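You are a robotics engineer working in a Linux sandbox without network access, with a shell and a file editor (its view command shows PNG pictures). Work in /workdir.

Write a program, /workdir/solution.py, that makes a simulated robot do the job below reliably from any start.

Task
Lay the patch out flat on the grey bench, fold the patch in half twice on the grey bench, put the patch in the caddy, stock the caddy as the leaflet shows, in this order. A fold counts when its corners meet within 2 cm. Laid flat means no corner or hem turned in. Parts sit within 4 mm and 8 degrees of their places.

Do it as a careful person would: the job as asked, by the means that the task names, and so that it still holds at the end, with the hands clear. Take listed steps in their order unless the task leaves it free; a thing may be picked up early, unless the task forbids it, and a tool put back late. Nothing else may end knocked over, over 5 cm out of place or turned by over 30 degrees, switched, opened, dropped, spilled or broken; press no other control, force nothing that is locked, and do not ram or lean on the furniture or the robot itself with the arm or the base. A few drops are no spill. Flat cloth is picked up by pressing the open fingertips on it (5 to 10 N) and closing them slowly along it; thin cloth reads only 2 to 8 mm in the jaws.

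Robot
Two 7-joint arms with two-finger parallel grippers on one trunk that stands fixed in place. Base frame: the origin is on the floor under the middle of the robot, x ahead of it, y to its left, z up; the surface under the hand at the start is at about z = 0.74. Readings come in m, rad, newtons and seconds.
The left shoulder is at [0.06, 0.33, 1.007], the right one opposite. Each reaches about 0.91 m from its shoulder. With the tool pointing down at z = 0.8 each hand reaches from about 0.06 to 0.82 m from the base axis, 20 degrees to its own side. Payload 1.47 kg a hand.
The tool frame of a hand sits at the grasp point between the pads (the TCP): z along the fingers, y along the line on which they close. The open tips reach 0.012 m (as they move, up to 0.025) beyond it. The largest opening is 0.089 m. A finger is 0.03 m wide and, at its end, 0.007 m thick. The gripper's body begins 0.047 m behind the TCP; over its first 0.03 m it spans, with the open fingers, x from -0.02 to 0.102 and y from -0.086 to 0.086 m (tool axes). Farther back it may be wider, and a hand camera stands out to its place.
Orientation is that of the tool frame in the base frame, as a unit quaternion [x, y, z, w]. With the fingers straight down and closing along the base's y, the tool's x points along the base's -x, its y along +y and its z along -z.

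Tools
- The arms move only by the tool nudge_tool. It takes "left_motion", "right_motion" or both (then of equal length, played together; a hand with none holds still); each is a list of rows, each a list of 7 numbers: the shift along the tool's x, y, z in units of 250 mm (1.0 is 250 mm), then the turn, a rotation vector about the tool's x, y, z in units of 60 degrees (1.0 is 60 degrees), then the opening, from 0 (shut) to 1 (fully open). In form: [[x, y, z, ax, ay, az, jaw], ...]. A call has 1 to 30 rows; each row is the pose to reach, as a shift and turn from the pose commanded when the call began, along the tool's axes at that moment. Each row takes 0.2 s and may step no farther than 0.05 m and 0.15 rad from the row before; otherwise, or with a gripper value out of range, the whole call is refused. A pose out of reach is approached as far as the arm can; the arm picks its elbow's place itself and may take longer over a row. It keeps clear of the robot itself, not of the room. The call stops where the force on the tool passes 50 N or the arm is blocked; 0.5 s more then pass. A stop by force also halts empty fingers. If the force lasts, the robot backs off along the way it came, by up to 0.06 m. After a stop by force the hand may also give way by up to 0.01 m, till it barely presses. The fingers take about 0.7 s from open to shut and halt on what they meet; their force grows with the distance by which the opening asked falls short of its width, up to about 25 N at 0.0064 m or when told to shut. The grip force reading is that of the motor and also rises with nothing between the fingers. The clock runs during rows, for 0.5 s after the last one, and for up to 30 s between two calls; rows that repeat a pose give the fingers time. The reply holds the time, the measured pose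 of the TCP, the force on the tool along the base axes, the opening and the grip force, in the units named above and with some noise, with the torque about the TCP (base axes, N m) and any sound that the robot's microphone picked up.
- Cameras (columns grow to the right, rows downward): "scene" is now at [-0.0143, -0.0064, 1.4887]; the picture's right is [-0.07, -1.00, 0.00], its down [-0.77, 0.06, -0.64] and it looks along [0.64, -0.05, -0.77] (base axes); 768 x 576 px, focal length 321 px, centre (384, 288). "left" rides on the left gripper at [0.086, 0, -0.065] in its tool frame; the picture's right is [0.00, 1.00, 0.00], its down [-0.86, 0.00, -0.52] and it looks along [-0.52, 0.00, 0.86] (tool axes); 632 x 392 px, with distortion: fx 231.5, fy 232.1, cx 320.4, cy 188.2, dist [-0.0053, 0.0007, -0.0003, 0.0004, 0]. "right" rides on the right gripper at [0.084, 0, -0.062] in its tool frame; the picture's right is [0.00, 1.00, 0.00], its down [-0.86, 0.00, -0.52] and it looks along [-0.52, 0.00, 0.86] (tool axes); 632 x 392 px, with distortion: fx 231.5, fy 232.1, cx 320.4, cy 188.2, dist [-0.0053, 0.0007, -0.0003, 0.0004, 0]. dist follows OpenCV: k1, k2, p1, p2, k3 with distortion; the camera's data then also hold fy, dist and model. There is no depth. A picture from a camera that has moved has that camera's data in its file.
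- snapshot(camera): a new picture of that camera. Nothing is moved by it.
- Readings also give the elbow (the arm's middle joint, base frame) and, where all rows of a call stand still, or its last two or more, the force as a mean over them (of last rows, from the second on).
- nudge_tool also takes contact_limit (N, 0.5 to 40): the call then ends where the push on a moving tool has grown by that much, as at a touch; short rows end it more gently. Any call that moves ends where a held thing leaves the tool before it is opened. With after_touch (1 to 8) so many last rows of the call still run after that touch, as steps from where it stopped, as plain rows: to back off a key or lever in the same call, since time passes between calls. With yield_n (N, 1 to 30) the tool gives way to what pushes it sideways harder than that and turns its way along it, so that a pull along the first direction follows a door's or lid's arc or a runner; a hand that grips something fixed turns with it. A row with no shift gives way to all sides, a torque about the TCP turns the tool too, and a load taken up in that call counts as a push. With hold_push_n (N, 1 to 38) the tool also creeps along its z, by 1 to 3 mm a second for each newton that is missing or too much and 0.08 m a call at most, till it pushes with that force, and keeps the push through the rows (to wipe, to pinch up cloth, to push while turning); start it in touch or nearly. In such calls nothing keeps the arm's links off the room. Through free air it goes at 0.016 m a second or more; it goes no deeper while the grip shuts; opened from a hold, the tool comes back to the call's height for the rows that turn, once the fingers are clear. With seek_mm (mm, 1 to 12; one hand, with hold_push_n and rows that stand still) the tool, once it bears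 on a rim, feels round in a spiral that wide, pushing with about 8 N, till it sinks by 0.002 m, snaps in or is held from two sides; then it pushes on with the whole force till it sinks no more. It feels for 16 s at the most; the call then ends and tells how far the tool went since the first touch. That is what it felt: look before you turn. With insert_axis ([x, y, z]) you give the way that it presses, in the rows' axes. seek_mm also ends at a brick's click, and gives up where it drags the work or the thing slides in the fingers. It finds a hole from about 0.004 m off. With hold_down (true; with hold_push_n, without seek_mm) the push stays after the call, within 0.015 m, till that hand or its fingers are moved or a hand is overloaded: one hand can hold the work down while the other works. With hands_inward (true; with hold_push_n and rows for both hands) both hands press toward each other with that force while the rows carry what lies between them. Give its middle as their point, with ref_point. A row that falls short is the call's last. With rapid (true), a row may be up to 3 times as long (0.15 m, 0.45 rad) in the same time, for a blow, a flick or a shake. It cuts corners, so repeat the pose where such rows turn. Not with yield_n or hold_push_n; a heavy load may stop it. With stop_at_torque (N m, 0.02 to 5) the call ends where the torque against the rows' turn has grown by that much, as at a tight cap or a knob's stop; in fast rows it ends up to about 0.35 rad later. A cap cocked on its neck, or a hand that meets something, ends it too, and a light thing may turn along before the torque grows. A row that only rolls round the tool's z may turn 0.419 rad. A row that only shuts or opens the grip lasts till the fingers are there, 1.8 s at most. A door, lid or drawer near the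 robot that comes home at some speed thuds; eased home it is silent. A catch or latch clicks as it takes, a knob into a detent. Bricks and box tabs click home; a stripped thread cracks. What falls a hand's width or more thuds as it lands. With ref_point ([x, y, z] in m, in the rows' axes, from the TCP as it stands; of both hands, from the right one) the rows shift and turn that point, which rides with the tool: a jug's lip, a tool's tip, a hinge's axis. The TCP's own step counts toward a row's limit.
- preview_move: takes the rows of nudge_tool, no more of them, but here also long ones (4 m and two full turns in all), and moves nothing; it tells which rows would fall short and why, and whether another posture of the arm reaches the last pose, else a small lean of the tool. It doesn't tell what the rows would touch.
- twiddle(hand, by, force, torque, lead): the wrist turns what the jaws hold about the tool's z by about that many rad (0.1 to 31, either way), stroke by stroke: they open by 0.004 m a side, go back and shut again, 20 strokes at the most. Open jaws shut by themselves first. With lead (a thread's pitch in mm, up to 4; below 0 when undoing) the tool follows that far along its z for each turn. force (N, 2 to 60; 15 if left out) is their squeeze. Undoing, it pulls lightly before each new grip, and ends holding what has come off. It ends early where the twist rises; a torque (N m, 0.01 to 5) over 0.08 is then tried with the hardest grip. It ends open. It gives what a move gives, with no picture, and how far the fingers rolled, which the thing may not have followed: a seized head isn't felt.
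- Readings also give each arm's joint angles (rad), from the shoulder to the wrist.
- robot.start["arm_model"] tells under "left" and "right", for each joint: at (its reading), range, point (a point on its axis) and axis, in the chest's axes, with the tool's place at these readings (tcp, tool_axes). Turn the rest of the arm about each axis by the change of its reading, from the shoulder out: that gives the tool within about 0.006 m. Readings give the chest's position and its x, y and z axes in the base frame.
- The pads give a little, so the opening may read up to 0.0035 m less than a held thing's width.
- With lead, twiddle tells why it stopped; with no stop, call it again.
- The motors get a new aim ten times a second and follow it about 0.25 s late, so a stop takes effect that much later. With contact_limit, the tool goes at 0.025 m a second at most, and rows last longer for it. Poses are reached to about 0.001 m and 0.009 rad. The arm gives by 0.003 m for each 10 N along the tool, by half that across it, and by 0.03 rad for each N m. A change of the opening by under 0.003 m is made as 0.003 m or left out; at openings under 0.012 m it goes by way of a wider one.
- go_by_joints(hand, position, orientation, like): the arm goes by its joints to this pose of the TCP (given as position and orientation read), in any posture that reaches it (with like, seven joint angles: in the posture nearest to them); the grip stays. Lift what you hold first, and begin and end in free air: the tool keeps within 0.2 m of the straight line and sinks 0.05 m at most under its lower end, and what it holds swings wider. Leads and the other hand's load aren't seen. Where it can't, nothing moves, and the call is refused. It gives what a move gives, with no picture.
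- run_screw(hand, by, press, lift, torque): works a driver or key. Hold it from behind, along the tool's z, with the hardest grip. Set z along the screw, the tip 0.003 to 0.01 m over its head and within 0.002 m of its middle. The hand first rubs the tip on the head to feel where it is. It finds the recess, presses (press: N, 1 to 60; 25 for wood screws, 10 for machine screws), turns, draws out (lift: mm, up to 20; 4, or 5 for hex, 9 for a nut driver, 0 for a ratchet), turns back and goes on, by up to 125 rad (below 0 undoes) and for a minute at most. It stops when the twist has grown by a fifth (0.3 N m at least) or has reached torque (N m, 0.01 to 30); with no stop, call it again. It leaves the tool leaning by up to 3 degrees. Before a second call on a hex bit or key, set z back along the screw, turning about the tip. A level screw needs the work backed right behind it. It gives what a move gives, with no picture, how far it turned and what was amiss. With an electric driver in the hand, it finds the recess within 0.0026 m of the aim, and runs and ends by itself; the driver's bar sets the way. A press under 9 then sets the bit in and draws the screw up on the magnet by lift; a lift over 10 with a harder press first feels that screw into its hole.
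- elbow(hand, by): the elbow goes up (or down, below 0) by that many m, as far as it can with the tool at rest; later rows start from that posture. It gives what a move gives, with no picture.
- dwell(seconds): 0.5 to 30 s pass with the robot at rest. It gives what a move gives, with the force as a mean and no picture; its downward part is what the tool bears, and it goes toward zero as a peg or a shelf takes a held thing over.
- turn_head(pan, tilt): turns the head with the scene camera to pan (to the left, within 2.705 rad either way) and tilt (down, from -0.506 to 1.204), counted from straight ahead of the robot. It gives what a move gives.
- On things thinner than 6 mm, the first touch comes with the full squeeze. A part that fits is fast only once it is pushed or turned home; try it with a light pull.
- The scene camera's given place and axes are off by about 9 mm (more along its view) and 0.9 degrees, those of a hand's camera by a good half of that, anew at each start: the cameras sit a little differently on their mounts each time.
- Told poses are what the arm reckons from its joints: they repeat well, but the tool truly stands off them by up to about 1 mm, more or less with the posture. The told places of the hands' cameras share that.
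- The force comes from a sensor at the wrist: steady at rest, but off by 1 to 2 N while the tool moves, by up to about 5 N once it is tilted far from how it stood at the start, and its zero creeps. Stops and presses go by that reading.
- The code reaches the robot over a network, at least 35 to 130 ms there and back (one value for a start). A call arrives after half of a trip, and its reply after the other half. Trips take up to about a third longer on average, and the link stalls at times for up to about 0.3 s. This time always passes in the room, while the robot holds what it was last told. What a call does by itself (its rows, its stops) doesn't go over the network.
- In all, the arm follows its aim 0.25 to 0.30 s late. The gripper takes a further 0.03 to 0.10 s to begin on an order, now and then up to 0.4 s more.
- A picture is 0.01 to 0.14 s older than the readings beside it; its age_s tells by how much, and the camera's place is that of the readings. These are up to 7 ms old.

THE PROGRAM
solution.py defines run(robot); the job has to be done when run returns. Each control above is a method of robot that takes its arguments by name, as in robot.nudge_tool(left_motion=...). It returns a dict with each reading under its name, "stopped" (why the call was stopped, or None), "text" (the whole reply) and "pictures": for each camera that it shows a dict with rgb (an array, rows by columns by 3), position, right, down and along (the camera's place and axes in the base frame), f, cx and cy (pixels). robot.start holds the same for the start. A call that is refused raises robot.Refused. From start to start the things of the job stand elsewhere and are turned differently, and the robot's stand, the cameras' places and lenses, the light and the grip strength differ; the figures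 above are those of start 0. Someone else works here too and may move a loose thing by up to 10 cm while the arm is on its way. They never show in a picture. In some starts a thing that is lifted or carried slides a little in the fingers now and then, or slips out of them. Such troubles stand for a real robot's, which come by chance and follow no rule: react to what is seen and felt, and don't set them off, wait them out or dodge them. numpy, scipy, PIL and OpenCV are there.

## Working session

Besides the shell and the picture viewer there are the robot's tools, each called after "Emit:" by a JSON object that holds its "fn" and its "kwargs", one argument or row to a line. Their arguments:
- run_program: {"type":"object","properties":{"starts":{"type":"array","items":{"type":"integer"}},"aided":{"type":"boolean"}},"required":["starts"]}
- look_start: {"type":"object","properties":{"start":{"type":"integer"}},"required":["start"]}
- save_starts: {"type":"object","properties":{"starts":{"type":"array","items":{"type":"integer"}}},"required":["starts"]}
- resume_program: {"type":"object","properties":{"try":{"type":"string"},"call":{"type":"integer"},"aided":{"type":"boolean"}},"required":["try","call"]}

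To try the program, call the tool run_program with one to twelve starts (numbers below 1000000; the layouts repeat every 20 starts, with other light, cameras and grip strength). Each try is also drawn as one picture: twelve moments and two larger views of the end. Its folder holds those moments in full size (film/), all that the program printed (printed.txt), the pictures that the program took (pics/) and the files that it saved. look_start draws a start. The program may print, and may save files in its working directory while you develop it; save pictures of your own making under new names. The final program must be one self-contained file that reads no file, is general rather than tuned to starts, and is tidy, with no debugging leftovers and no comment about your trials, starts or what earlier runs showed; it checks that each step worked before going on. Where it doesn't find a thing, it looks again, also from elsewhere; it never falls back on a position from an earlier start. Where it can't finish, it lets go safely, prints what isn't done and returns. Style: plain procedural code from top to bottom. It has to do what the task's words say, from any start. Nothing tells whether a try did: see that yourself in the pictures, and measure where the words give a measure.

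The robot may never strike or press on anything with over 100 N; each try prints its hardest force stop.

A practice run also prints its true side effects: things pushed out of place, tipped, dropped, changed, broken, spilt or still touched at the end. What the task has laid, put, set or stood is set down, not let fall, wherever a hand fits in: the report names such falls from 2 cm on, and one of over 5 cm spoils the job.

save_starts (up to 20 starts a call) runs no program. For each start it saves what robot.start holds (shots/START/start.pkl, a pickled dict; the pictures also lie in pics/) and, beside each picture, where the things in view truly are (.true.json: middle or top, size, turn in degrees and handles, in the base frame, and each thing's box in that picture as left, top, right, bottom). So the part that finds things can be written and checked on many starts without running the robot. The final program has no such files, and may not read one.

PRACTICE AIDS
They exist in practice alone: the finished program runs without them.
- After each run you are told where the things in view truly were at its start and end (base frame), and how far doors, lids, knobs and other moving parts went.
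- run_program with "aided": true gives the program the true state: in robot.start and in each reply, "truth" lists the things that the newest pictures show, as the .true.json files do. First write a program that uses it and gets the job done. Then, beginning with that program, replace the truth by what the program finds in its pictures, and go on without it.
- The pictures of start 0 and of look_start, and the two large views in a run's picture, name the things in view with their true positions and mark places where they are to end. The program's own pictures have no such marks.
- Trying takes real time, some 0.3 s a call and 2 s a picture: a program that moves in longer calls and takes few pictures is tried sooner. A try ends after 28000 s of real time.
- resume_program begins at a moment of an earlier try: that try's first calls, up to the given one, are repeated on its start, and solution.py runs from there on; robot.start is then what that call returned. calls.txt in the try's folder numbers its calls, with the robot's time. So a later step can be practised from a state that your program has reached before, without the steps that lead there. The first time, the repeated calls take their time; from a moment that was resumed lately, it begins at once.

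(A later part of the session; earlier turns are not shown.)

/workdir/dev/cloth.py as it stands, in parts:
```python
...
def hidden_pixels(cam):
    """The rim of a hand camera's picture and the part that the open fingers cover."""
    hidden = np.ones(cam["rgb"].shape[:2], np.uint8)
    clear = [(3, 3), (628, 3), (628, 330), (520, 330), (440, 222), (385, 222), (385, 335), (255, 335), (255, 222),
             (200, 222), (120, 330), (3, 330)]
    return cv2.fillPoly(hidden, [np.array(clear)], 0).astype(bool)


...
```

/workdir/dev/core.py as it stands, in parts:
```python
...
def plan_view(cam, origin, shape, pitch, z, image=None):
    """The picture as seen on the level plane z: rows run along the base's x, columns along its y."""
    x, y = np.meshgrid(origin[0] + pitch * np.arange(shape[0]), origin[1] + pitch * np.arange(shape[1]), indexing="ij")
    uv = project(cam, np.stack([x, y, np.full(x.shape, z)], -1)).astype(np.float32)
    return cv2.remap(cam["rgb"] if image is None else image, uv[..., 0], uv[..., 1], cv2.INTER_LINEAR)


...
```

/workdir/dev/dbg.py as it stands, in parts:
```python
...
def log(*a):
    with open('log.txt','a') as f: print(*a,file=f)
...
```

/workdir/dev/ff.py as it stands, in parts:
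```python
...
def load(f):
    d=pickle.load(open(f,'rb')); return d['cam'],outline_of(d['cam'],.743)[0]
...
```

View /tmp/m.png

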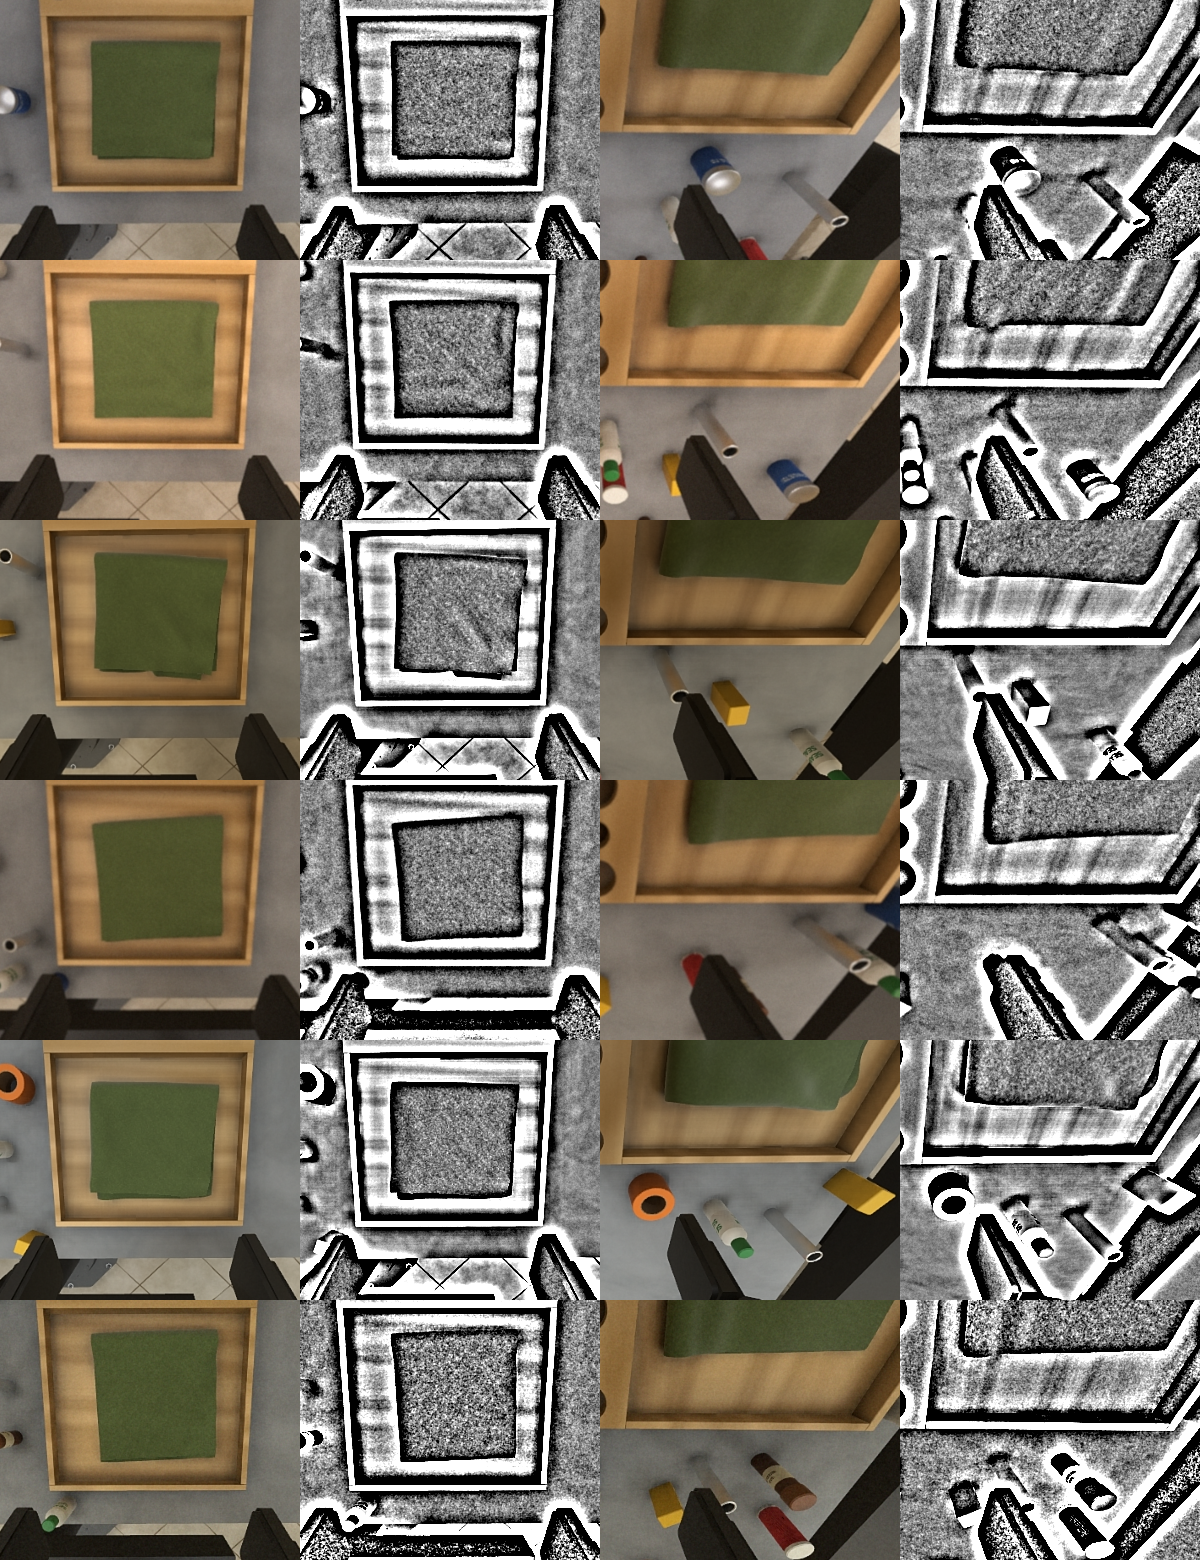

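```bash
cd /workdir; cat > dev/st.py <<'E'
import sys,pickle,glob,numpy as np,cv2
for f in ('core','calib','cloth'): exec(open('/workdir/dev/%s.py'%f).read())
def heights(cams,origin,shape,pitch,levels,win):
    ims=[]
    for cam in cams:
        g=np.log(cam['rgb'].astype(np.float32).sum(2)+10); g=cv2.GaussianBlur(g,(0,0),0.7)-cv2.GaussianBlur(g,(0,0),3)
        ims.append(np.clip(g,-.03,.03)*~hidden_pixels(cam))
    sc=[]
    for z in levels:
        v=[plan_view(c,origin,shape,pitch,z,i.astype(np.float32)) for c,i in zip(cams,ims)]
        s=sum(v); q=sum(x*x for x in v)
        sc.append(cv2.GaussianBlur(s*s-q,(0,0),win)/(cv2.GaussianBlur(q,(0,0),win)*(len(v)-1)+1e-9))
    return np.array(sc)
T=[]
for s in (200,202,204,206,209,210,216,219):
    d='runs/054_start%d/'%s
    f=sorted(glob.glob(d+'k*tray.pkl'))[0]; n=int(f.split('/')[-1][1:4])
    g=sorted(glob.glob(d+'k*seat.pkl')); g=[x for x in g if int(x.split('/')[-1][1:4])>n]
    D=[pickle.load(open(x,'rb')) for x in g]; t=[t for t in pickle.load(open(f,'rb'))['truth'] if t['name']=='patch'][0]
    cams=[D[k]['cam'] for k in (3,5,7)]
    m=np.array(t.get('middle',t.get('centre'))[:2]); lv=np.arange(.74,.785,.001)
    sc=heights(cams,m-.1,(200,200),.001,lv,4)
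    h=lv[sc.argmax(0)]; c=sc.max(0)
    im=plan_view(cams[1],m-.1,(200,200),.001,.755)
    T.append(np.vstack([im[::-1,::-1,::-1],cv2.applyColorMap(((h-.74)/.045*255).astype(np.uint8),cv2.COLORMAP_JET)[::-1,::-1],np.dstack([np.clip(c*255,0,255).astype(np.uint8)]*3)[::-1,::-1]]))
    print(s,t['top_z'],np.median(c[110:160,60:160]).round(2),np.percentile(h[110:160,60:160],[5,50,95]))
cv2.imwrite('/tmp/m.png',np.hstack(T))
E
python3 dev/st.py
```

```text
200 0.762 0.35 [0.743 0.747 0.752]
202 0.764 0.38 [0.74  0.758 0.771]
204 0.766 0.49 [0.74  0.751 0.762]
206 0.76 0.3 [0.74  0.755 0.763]
209 0.773 0.73 [0.752 0.754 0.764]
210 0.762 0.3 [0.74  0.753 0.777]
216 0.762 0.42 [0.748 0.751 0.756]
219 0.763 0.56 [0.752 0.755 0.759]
```

View /tmp/m.png

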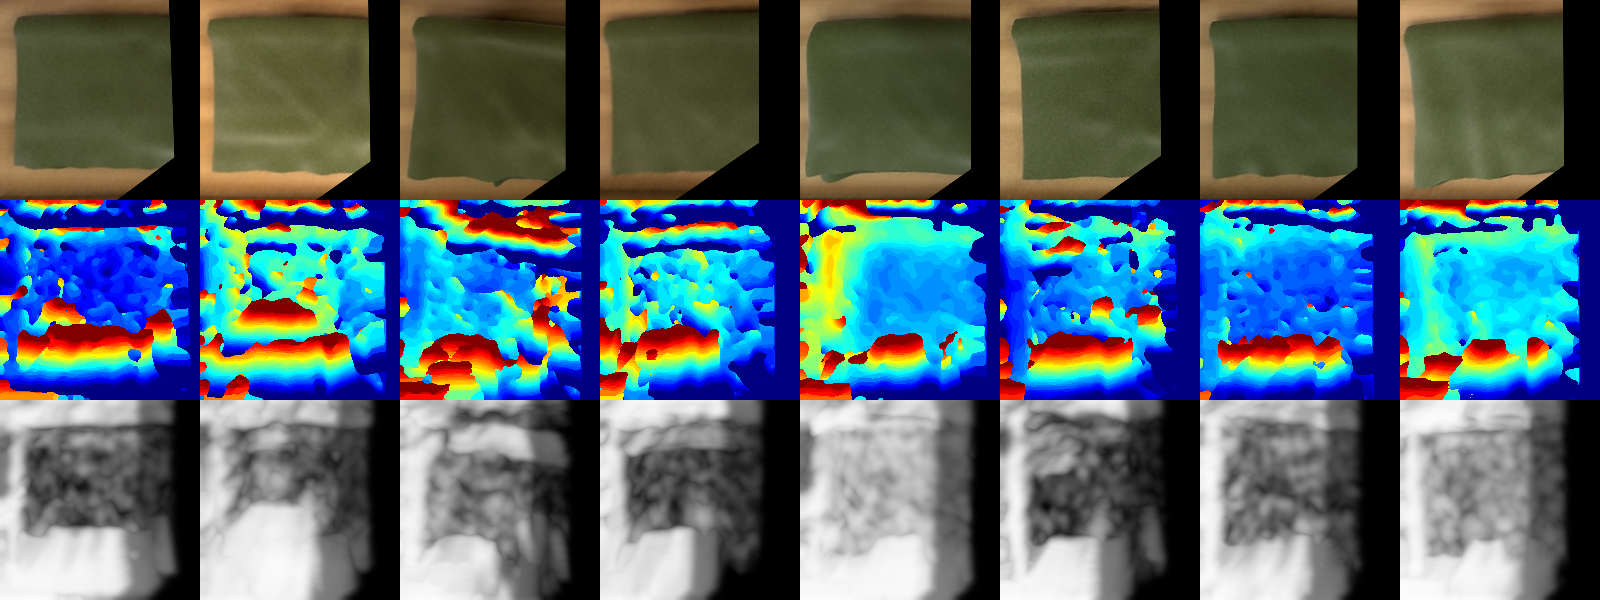

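```bash
cd /workdir; grep -h 'mount\|DOWN\|SEEK\|SOCKET\|CADDY\|INHAND\|MOVED' runs/054_start206/log.txt | cut -c1-150 | head -70; for s in 202 204 216; do echo == $s; grep -h 'mount\|SEEK' runs/054_start$s/log.txt | cut -c1-150; awk '/STAGE fetchtest/{f=1} f' runs/054_start$s/log.txt | grep -A22 'PLACE' | sed -E 's/q\[[^]]*\]//g' | cut -c1-200 | head -16; done
```

```text
mount [ 6.   4.4 11.7 -6.5  9.9 -6.3] 343 [0.33 0.22 0.37 0.51 0.54 0.59]
mount [-4.7  2.   3.  -3.9 -0.3 -2.1] 496 [0.19 0.24 0.56 0.52 0.4  0.88]
CADDY [ 0.426  -0.2796 -0.0195] 0.46
SOCKET [ 0.0003 -0.0004  0.    ] 0.68
CADDY [ 0.4259 -0.2797 -0.1196] 0.47
SOCKET [ 0.0002 -0.0002  0.    ] 0.69
CADDY [ 0.4259 -0.2795 -0.0285] 0.47
SOCKET [ 0.0002 -0.0007  0.    ] 0.68
DOWN eyelet tin foot 0.0066 [-0.1, -0.1, 0.3] [0.04, -0.03, -0.01]
  MOVED eyelet tin [ 0.24  -0.136  0.76 ] [ 0.54  -0.171  0.766] 0 -127.0
CADDY [ 0.4261 -0.28   -0.0724] 0.45
CADDY [ 0.4259 -0.2795 -0.0281] 0.62
SOCKET [ 0.0004 -0.0003  0.    ] 0.7
DOWN needle case foot 0.0238 [-0.6, -0.7, 0.0] [0.04, -0.06, 0.0]
SEEK needle case foot 0.0068 [0.0005 0.0004]
  MOVED needle case [ 0.37  -0.034  0.771] [ 0.54  -0.207  0.777] 0 125.0
CADDY [ 0.4276 -0.2785  0.0124] 0.6
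CADDY [ 0.4275 -0.2777 -0.2771] 0.68
SOCKET [ 0.     -0.0004  0.    ] 0.7
DOWN twine spool foot 0.0214 [-0.4, -0.5, -0.3] [0.08, -0.07, 0.0]
SEEK twine spool foot 0.0055 [0.0005 0.0002]
  MOVED twine spool [ 0.42  -0.054  0.768] [ 0.542 -0.241  0.774] 0 -58.0
CADDY [ 0.4277 -0.2769 -0.6409] 0.65
CADDY [ 0.4276 -0.2765 -0.7545] 0.65
SOCKET [ 0.0002 -0.0003  0.    ] 0.7
DOWN beeswax block foot 0.0062 [-0.3, -0.5, 0.4] [0.05, -0.09, 0.0]
  MOVED beeswax block [ 0.535 -0.014  0.761] [ 0.541 -0.274  0.767] 0 -91.0
CADDY [ 0.4276 -0.2768 -0.7342] 0.64
CADDY [ 0.4273 -0.2769 -0.6116] 0.61
SOCKET [0.0003 0.0004 0.    ] 0.73
DOWN pole splint foot 0.0236 [-0.5, -0.4, -0.1] [0.01, -0.09, -0.01]
SEEK pole splint foot 0.0062 [-0.0002  0.0003]
  MOVED pole splint [ 0.313 -0.109  0.773] [ 0.541 -0.302  0.779] 0 -165.0
CADDY [ 0.4273 -0.2762 -0.4507] 0.6
CADDY [ 0.4274 -0.276  -0.6645] 0.58
SOCKET [0.0004 0.0007 0.    ] 0.72
DOWN seam sealer bottle foot 0.0235 [-0.6, 0.0, -0.6] [0.0, -0.09, -0.01]
SEEK seam sealer bottle foot 0.0065 [0.0001 0.0003]
  MOVED needle case [ 0.541 -0.205  0.777] [ 0.544 -0.204  0.777] 0 124.0
  MOVED seam sealer bottle [ 0.26  -0.08   0.775] [ 0.541 -0.332  0.781] 0 -40.0
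CADDY [ 0.4288 -0.2745 -1.1895] 0.59
CADDY [ 0.4286 -0.2744 -1.1794] 0.6
SOCKET [-0.0003  0.0004  0.    ] 0.53
DOWN patch tape roll foot 0.0236 [-0.2, -0.6, 0.3] [0.02, -0.08, -0.01]
  MOVED patch tape roll [0.352 0.079 0.755] [ 0.54  -0.378  0.779] 0 22.0
CADDY [ 0.4288 -0.2746 -1.1861] 0.6
== 202
mount [  0.4  -0.8  -7.7 -11.1  10.    6.6] 371 [0.32 0.27 0.4  0.58 0.54 0.66]
mount [-0.1  2.3 -1.8  9.7  5.7 -9.6] 660 [0.18 0.22 0.53 0.48 0.39 0.8 ]
SEEK twine spool foot 0.0067 [ 0.0004 -0.0006]
PLACE [ 0.44728315 -0.48392631] 0.07
 930.4 ( 2511)  r [0.3568, -0.484, 1.04] [0.0, 22.0, -0.0] F[0.4, 0.8, 0.0] w0.0888 g0.1 
PIC 77 fetch
 932.7 ( 2515)  r [0.4473, -0.4829, 0.8507] [-22.0, 0.0, 0.0] F[0.1, 0.3, -0.5] w0.06 g0.0 
 936.9 ( 2523) stopped in row 9 (right hand): the force on the tool changed by as much as was asked; the commanded pose now lies on the row's line, as far along as the tool got r [0.447, -0.4836, 0.77
 938.2 ( 2530)  r [0.4473, -0.4838, 0.7707] [-22.0, 2.0, -1.0] F[-0.4, 0.9, 5.6] w0.0605 g1.1 
 941.4 ( 2556)  r [0.4483, -0.4842, 0.7752] [-22.0, 2.0, -1.0] F[0.5, 0.3, 7.4] w0.0072 g18.0 
 942.8 ( 2565)  r [0.4478, -0.4841, 0.8717] [-22.0, 2.0, -1.0] F[0.9, 0.5, -0.1] w0.0067 g16.6 
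 944.0 ( 2569)  l [0.3496, 0.5497, 1.0596] [0.0, 0.0, 0.0] F[1.0, -0.5, -0.2] w0.0451 g0.0 
 944.8 ( 2573)  l [0.3497, 0.5497, 1.0596] [0.0, 0.0, 0.0] F[1.0, -0.4, -0.1] w0.0451 g0.2 
 946.1 ( 2578)  l [0.3701, 0.57, 1.0603] [0.0, 0.0, 0.0] F[0.9, -0.5, -0.2] w0.06 g0.0 
 953.5 ( 2619)  r [0.419, 0.2264, 0.9638] [-22.0, 6.0, 8.0] F[0.1, 0.6, -0.6] w0.0065 g15.1 
 955.1 ( 2632)  r [0.3902, 0.2492, 0.7935] [-21.0, -0.0, -0.0] F[0.7, 0.5, 0.0] w0.0065 g15.5 
 957.0 ( 2638)  r [0.3892, 0.25, 0.7937] [-21.0, -0.0, -0.0] F[0.4, 0.7, -0.3] w0.0451 g0.0 
 958.6 ( 2640)  r [0.3892, 0.2497, 0.9341] [-21.0, 0.0, -0.0] F[0.7, 0.4, 0.2] w0.0451 g0.1 
 959.4 ( 2641)  r [0.3892, 0.2497, 0.9338] [-21.0, 0.0, -0.0] F[0.6, 0.5, 0.0] w0.0451 g0.0 
== 204
mount [ 2.9 -3.1 -3.6 -2.4 -5.6 11.6] 360 [0.25 0.24 0.4  0.57 0.47 0.49]
mount [ 2.8  2.7 -2.7  5.8 -5.   5.4] 545 [0.16 0.24 0.52 0.52 0.29 0.71]
SEEK beeswax block foot 0.0064 [ 0.0001 -0.    ]
PLACE [ 0.44580805 -0.3951387 ] 0.078158275
 784.3 ( 1912)  r [0.3559, -0.3948, 1.0399] [-0.0, 22.0, 0.0] F[-0.4, 0.1, -1.3] w0.0888 g0.0 
PIC 72 fetch
 786.6 ( 1915)  r [0.444, -0.3927, 0.8506] [-9.0, 0.0, 0.0] F[-0.3, -0.1, -1.1] w0.06 g0.0 
 790.8 ( 1921) stopped in row 9 (right hand): the force on the tool changed by as much as was asked; the commanded pose now lies on the row's line, as far along as the tool got r [0.445, -0.3932, 0.77
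 792.0 ( 1925)  r [0.4451, -0.3937, 0.7699] [-9.0, 0.0, 0.0] F[-1.6, 1.2, 6.1] w0.0608 g1.5 
 795.2 ( 1941)  r [0.4464, -0.3937, 0.7745] [-9.0, 0.0, -0.0] F[-0.5, 0.9, 7.4] w0.01 g27.1 
 797.1 ( 1950)  r [0.4443, -0.3939, 0.8715] [-9.0, -0.0, 0.0] F[-0.1, 0.4, -1.2] w0.0052 g28.1 
 798.3 ( 1955)  l [0.3498, 0.5497, 1.0604] [0.0, 0.0, 0.0] F[0.3, -0.2, 0.0] w0.0456 g0.1 
 799.1 ( 1958)  l [0.3498, 0.5497, 1.0604] [0.0, 0.0, 0.0] F[0.4, -0.3, -0.1] w0.0456 g0.1 
 800.5 ( 1963)  l [0.3697, 0.579, 1.0595] [0.0, -0.0, -0.0] F[0.1, -0.1, 0.1] w0.0604 g0.0 
 807.8 ( 2003)  r [0.4067, 0.2459, 0.8771] [-9.0, 3.0, 4.0] F[-0.3, -0.1, -1.7] w0.0052 g27.9 
 809.0 ( 2011)  r [0.3891, 0.2585, 0.7946] [-9.0, 0.0, 0.0] F[0.0, -0.1, -1.2] w0.0052 g27.9 
 810.8 ( 2018)  r [0.3893, 0.2585, 0.7948] [-9.0, 0.0, 0.0] F[-0.2, 0.2, -1.3] w0.0452 g0.1 
 812.3 ( 2021)  r [0.3894, 0.2592, 0.9333] [-9.0, 0.0, -0.0] F[-0.3, -0.2, -0.5] w0.0452 g0.1 
 813.1 ( 2022)  r [0.3895, 0.2593, 0.933] [-9.0, 0.0, -0.0] F[-0.1, 0.0, -0.7] w0.0452 g0.1 
== 216
mount [-0.4  4.1 -8.4 -3.2  0.7 -1.3] 473 [0.24 0.24 0.33 0.49 0.4  0.63]
mount [  0.3   0.9   2.  -10.4   4.7  14.1] 459 [0.18 0.27 0.71 0.54 0.39 0.82]
SEEK beeswax block foot 0.0060 [ 0.0006 -0.0009]
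PLACE [ 0.44426222 -0.48767584] 0.07
 720.6 ( 1717)  r [0.3545, -0.4878, 1.0401] [0.0, 22.0, 0.0] F[0.8, 0.1, 1.0] w0.0888 g0.1 
PIC 71 fetch
 723.0 ( 1720)  r [0.4445, -0.4866, 0.8511] [-22.0, -0.0, -0.0] F[0.4, 0.1, 0.9] w0.0603 g0.1 
 727.2 ( 1728) stopped in row 9 (right hand): the force on the tool changed by as much as was asked; the commanded pose now lies on the row's line, as far along as the tool got r [0.4437, -0.4863, 0.7
 728.4 ( 1734)  r [0.4437, -0.4862, 0.7704] [-22.0, 2.0, -1.0] F[0.8, -0.6, 5.0] w0.0609 g0.7 
 731.6 ( 1757)  r [0.4447, -0.4859, 0.7754] [-22.0, 2.0, -1.0] F[0.8, 0.4, 8.1] w0.0072 g12.1 
 733.0 ( 1769)  r [0.4433, -0.4861, 0.8723] [-22.0, 2.0, -1.0] F[0.8, -0.1, 0.1] w0.0072 g10.1 
 734.4 ( 1779)  l [0.3501, 0.5502, 1.0602] [-0.0, 0.0, -0.0] F[-0.1, -0.3, -0.3] w0.0447 g0.0 
 735.2 ( 1786)  l [0.3501, 0.5501, 1.0602] [-0.0, 0.0, -0.0] F[-0.1, -0.5, -0.5] w0.0447 g0.0 
 736.6 ( 1799)  l [0.3696, 0.5706, 1.06] [-0.0, 0.0, -0.0] F[-0.1, -0.5, -0.3] w0.06 g0.1 
 743.2 ( 1851)  r [0.4196, 0.2279, 0.9636] [-22.0, 6.0, 8.0] F[0.5, 0.0, 0.9] w0.0063 g9.0 
 745.4 ( 1864)  r [0.3899, 0.2487, 0.7947] [-22.0, -0.0, -0.0] F[1.0, -0.3, 0.9] w0.0063 g7.9 
 747.4 ( 1870)  r [0.3899, 0.2488, 0.7935] [-22.0, -0.0, -0.0] F[0.9, -0.3, 0.7] w0.0453 g0.1 
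 748.9 ( 1874)  r [0.3893, 0.2476, 0.934] [-22.0, 0.0, 0.0] F[0.8, -0.3, 1.1] w0.0453 g0.2 
 749.7 ( 1874)  r [0.3892, 0.2476, 0.9335] [-22.0, 0.0, 0.0] F[0.8, -0.4, 0.7] w0.0453 g0.1 
```

```bash
cd /workdir; wc -l dev/*.py | tail -40; cat dev/mk.sh; cat dev/core.py
```

```text
   131 dev/folds_039.py
   124 dev/folds_040.py
   139 dev/folds_041.py
   131 dev/folds_042.py
   180 dev/folds_046.py
   173 dev/folds_050.py
   173 dev/folds_051.py
   200 dev/folds_052.py
   190 dev/folds_053.py
    21 dev/foldset.py
    17 dev/fv.py
   332 dev/hands.py
   369 dev/hands_030.py
   317 dev/hands_051.py
   326 dev/hands_052.py
   329 dev/hands_053.py
    20 dev/ik.py
    18 dev/kin.py
    24 dev/km.py
     7 dev/last.py
    23 dev/layers.py
     5 dev/lib.py
   145 dev/main.py
   145 dev/main_052.py
    15 dev/mont.py
    19 dev/phase.py
    17 dev/pv.py
    22 dev/rack.py
     9 dev/seq.py
    27 dev/st.py
   224 dev/stock.py
   149 dev/stock_049.py
   279 dev/survey.py
   175 dev/survey_0.py
   277 dev/survey_051.py
    25 dev/t_cal.py
     5 dev/t_edge.py
    13 dev/wipe_old.py
    15 dev/zoom.py
  6996 total
#!/bin/bash
cd /workdir; cat dev/core.py dev/calib.py dev/cloth.py dev/survey.py dev/hands.py dev/folds.py dev/stock.py dev/dbg.py dev/$1.py > solution.py; echo "$2" >> solution.py
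import numpy as np
import cv2
from scipy import ndimage, optimize, sparse
from scipy.spatial.transform import Rotation

SHOULDER = {"left": np.array([0.06, 0.33]), "right": np.array([0.06, -0.33])}
JAW_MAX = 0.0887
SHOULDER_Z = 1.007
state = {"reading": None, "pose": {}, "bench_z": 0.74, "obstacles": [], "mistaken": [], "held_x": 0.0, "surveys": 0,
         "mount": {"left": np.zeros(6), "right": np.zeros(6), "scene": np.zeros(6)}}


def unit(degrees):
    return np.array([np.cos(np.radians(degrees)), np.sin(np.radians(degrees))])


def bearing(v):
    return np.degrees(np.arctan2(v[1], v[0]))


def wrap(degrees, period=360.0):
    return (degrees + period / 2) % period - period / 2


def pose(xy, z, heading, jaw, lean=(0.0, 0.0)):
    """A hand's pose: TCP, heading of the camera side, lean of the fingers (degrees), opening (m)."""
    return np.array([xy[0], xy[1], z, heading, lean[0], lean[1], jaw], float)


def rotation(p):
    tip = Rotation.from_rotvec([p[5], -p[4], 0.0], degrees=True)
    return tip * Rotation.from_euler("xz", [180.0, p[3]], degrees=True)


def azimuth(hand, xy):
    return bearing(np.asarray(xy[:2]) - SHOULDER[hand])


def measured(hand):
    """The pose that the hand reads, with the opening that it was last told."""
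    reading, told = state["reading"], state["pose"][hand]
    turn = Rotation.from_quat(reading[hand + "_orientation"])
    z = turn.apply([0, 0, 1.0])
    lean = np.degrees(np.arccos(np.clip(-z[2], -1, 1))) * z[:2] / max(np.hypot(z[0], z[1]), 1e-9)
    x = (Rotation.from_rotvec([-lean[1], lean[0], 0.0], degrees=True) * turn).apply([1.0, 0, 0])
    return np.array([*reading[hand + "_position"], told[3] + wrap(bearing(x) - told[3]), *lean, told[6]])


def begin(robot):
    """Notes how the hands stand at the start. The last joint tells how far each has turned round."""
    state["reading"] = robot.start
    state['truth'] = robot.start.get('truth')  #D
    for hand, sign in (("left", -1), ("right", 1)):
        place, roll = robot.start[hand + "_position"], np.degrees(robot.start[hand + "_joint angles"][6])
        state["pose"][hand] = pose(place, 0, azimuth(hand, place) - sign * roll, robot.start[hand + "_gripper_width"])
        if robot.start[hand + '_grip_force'] > 10: state['pose'][hand][6] = 0.0  #D
        state["pose"][hand] = measured(hand)


def changed(p, **new):
    q = p.copy()
    places = {"xy": slice(0, 2), "z": 2, "heading": 3, "lean": slice(4, 6), "jaw": 6}
    for name, value in new.items():
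        q[places[name]] = value
    return q


def rows_for(hand, poses):
    here = measured(hand)
    back = rotation(here).inv()
    return [[*(back.apply(p[:3] - here[:3]) / 0.25), *((back * rotation(p)).as_rotvec(degrees=True) / 60),
             float(np.clip(p[6] / JAW_MAX, 0, 1))] for p in poses]


def move(robot, paths, step=0.045, turn=0.135, **options):
    """Takes one hand or both through their lists of poses. True if they got there."""
    paths = {hand: [measured(hand)] + list(path) for hand, path in paths.items()}
    fine = {hand: [] for hand in paths}
    for k in range(1, len(next(iter(paths.values())))):
        count = 1
        for path in paths.values():
            d = path[k] - path[k - 1]
            angle = np.radians(np.hypot(d[4], d[5]) + abs(d[3]))
            count = max(count, int(np.ceil(max(np.linalg.norm(d[:3]) / step, angle / turn))))
        for hand, path in paths.items():
            fine[hand] += [path[k - 1] + (path[k] - path[k - 1]) * (i + 1) / count for i in range(count)]
    total = len(next(iter(fine.values())))
    for first in range(0, total, 30):
        rows = {hand + "_motion": rows_for(hand, poses[first:first + 30]) for hand, poses in fine.items()}
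        state["reading"] = robot.nudge_tool(**rows, **options)
        for hand, poses in fine.items():
            state["pose"][hand] = poses[first:first + 30][-1]
        trace(paths); cap()  #D
        if state["reading"]["stopped"] or "out of reach" in state["reading"]["text"]:
            return False
    return True


def tips_beyond_tcp(jaw):
    return np.sqrt(0.0547 ** 2 - (jaw / 2 - 0.0085) ** 2) - 0.0295


def easy_joints(hand, p):
    """Joint angles near to those that hold a pose with the elbow up and the wrist's turn in mid range."""
    sign, az = -1 if hand == "left" else 1, azimuth(hand, p)
    return [sign * float(np.radians(az)), -0.1, 0.0, 1.95, 0.0, 1.3, -sign * float(np.radians(p[3] - az))]


def settle_posture(robot, hand, p):
    """Goes by the joints to a pose, in the easy posture."""
    try:
        state["reading"] = robot.go_by_joints(hand=hand, position=p[:3].tolist(), orientation=rotation(p).as_quat().tolist(),
                                              like=easy_joints(hand, p))
        state["pose"][hand] = changed(p, jaw=state["pose"][hand][6])
        trace([hand])  #D
    except robot.Refused:
        log('REFUSED', hand)  #D
        move(robot, {hand: [p]})


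def tidy_posture(robot, hand):
    """Brings the elbow back up where it has swung far to a side."""
    p, joints = state["pose"][hand], state["reading"][hand + "_joint angles"]
    if abs(joints[0] - easy_joints(hand, p)[0]) > 0.6 or abs(joints[2]) > 0.6:
        settle_posture(robot, hand, p)


def project(cam, points):
    d = np.asarray(points, float) - cam["position"]
    depth = np.maximum(d @ cam["along"], 1e-3)
    x, y = d @ cam["right"] / depth, d @ cam["down"] / depth
    if "dist" in cam:
        k1, k2, p1, p2, _ = cam["dist"]
        r2 = np.minimum(x * x + y * y, 4.0)
        gain = 1 + k1 * r2 + k2 * r2 * r2
        x, y = (x * gain + 2 * p1 * x * y + p2 * (r2 + 2 * x * x), y * gain + 2 * p2 * x * y + p1 * (r2 + 2 * y * y))
    return np.stack([cam["cx"] + cam["f"] * x, cam["cy"] + cam.get("fy", cam["f"]) * y], -1)


def plan_view(cam, origin, shape, pitch, z, image=None):
    """The picture as seen on the level plane z: rows run along the base's x, columns along its y."""
    x, y = np.meshgrid(origin[0] + pitch * np.arange(shape[0]), origin[1] + pitch * np.arange(shape[1]), indexing="ij")
    uv = project(cam, np.stack([x, y, np.full(x.shape, z)], -1)).astype(np.float32)
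    return cv2.remap(cam["rgb"] if image is None else image, uv[..., 0], uv[..., 1], cv2.INTER_LINEAR)


def snapshot(robot, camera):
    reply = robot.snapshot(camera=camera)
    state["truth"] = reply.get("truth")  #D
    return remounted(reply["pictures"][camera], state["mount"][camera])


def wrist_span(hand, p):
    """How far the wrist stands from the shoulder at this pose."""
    z = rotation(p).apply([0, 0, 1.0])
    v = p[:3] - 0.247 * z - [*SHOULDER[hand], SHOULDER_Z]
    return np.hypot(v @ z, np.linalg.norm(np.cross(v, z)) - 0.076)


def brushes_parts(p):
    """Whether the gripper's body would touch the top of a part that stands on the bench."""
    for place, radius, top in state["obstacles"]:
        x, y, z = rotation(p).inv().apply([*place, state["bench_z"] + top] - p[:3])
        if -0.03 - radius < x < 0.11 + radius and abs(y) < 0.09 + radius and z < -0.04:
            return True
    return False


def tips_at(hand, xy, height, heading, jaw, lean=(0.0, 0.0), level=False):
    """The pose with the fingertips over xy, so high above the bench. The hand leans as far as its reach and the parts
    ask; with level, only in the way that keeps both tips equally high."""
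    out, best = unit(heading if level else azimuth(hand, xy)), None
    most = 16 if height < 0.1 else 36
    for extra in sorted(range(-60, 62, 2), key=abs):
        p = pose(xy, state["bench_z"] + height, heading, jaw, np.asarray(lean) + extra * out)
        x, y, z = rotation(p).as_matrix().T
        p[:3] -= tips_beyond_tcp(jaw) * z
        p[2] += 0.015 * abs(x[2]) + (jaw / 2 + 0.007) * abs(y[2])
        cramped = 0.27 - np.linalg.norm((p[:3] - 0.247 * z)[:2] - SHOULDER[hand])
        fault = 10 * max(wrist_span(hand, p) - 0.632, 0) + max(cramped, 0) + 0.05 * brushes_parts(p) + (-x[2] > np.sin(np.radians(most)))
        if best is None or fault < best[0] - 0.002:
            best = fault, p
        if fault == 0:
            break
    return best[1]


def look(robot, hand, p):
    """Takes the hand to a pose, lets it come to rest and takes a picture."""
    move(robot, {hand: [p, p, p]})
    return snapshot(robot, hand)
```

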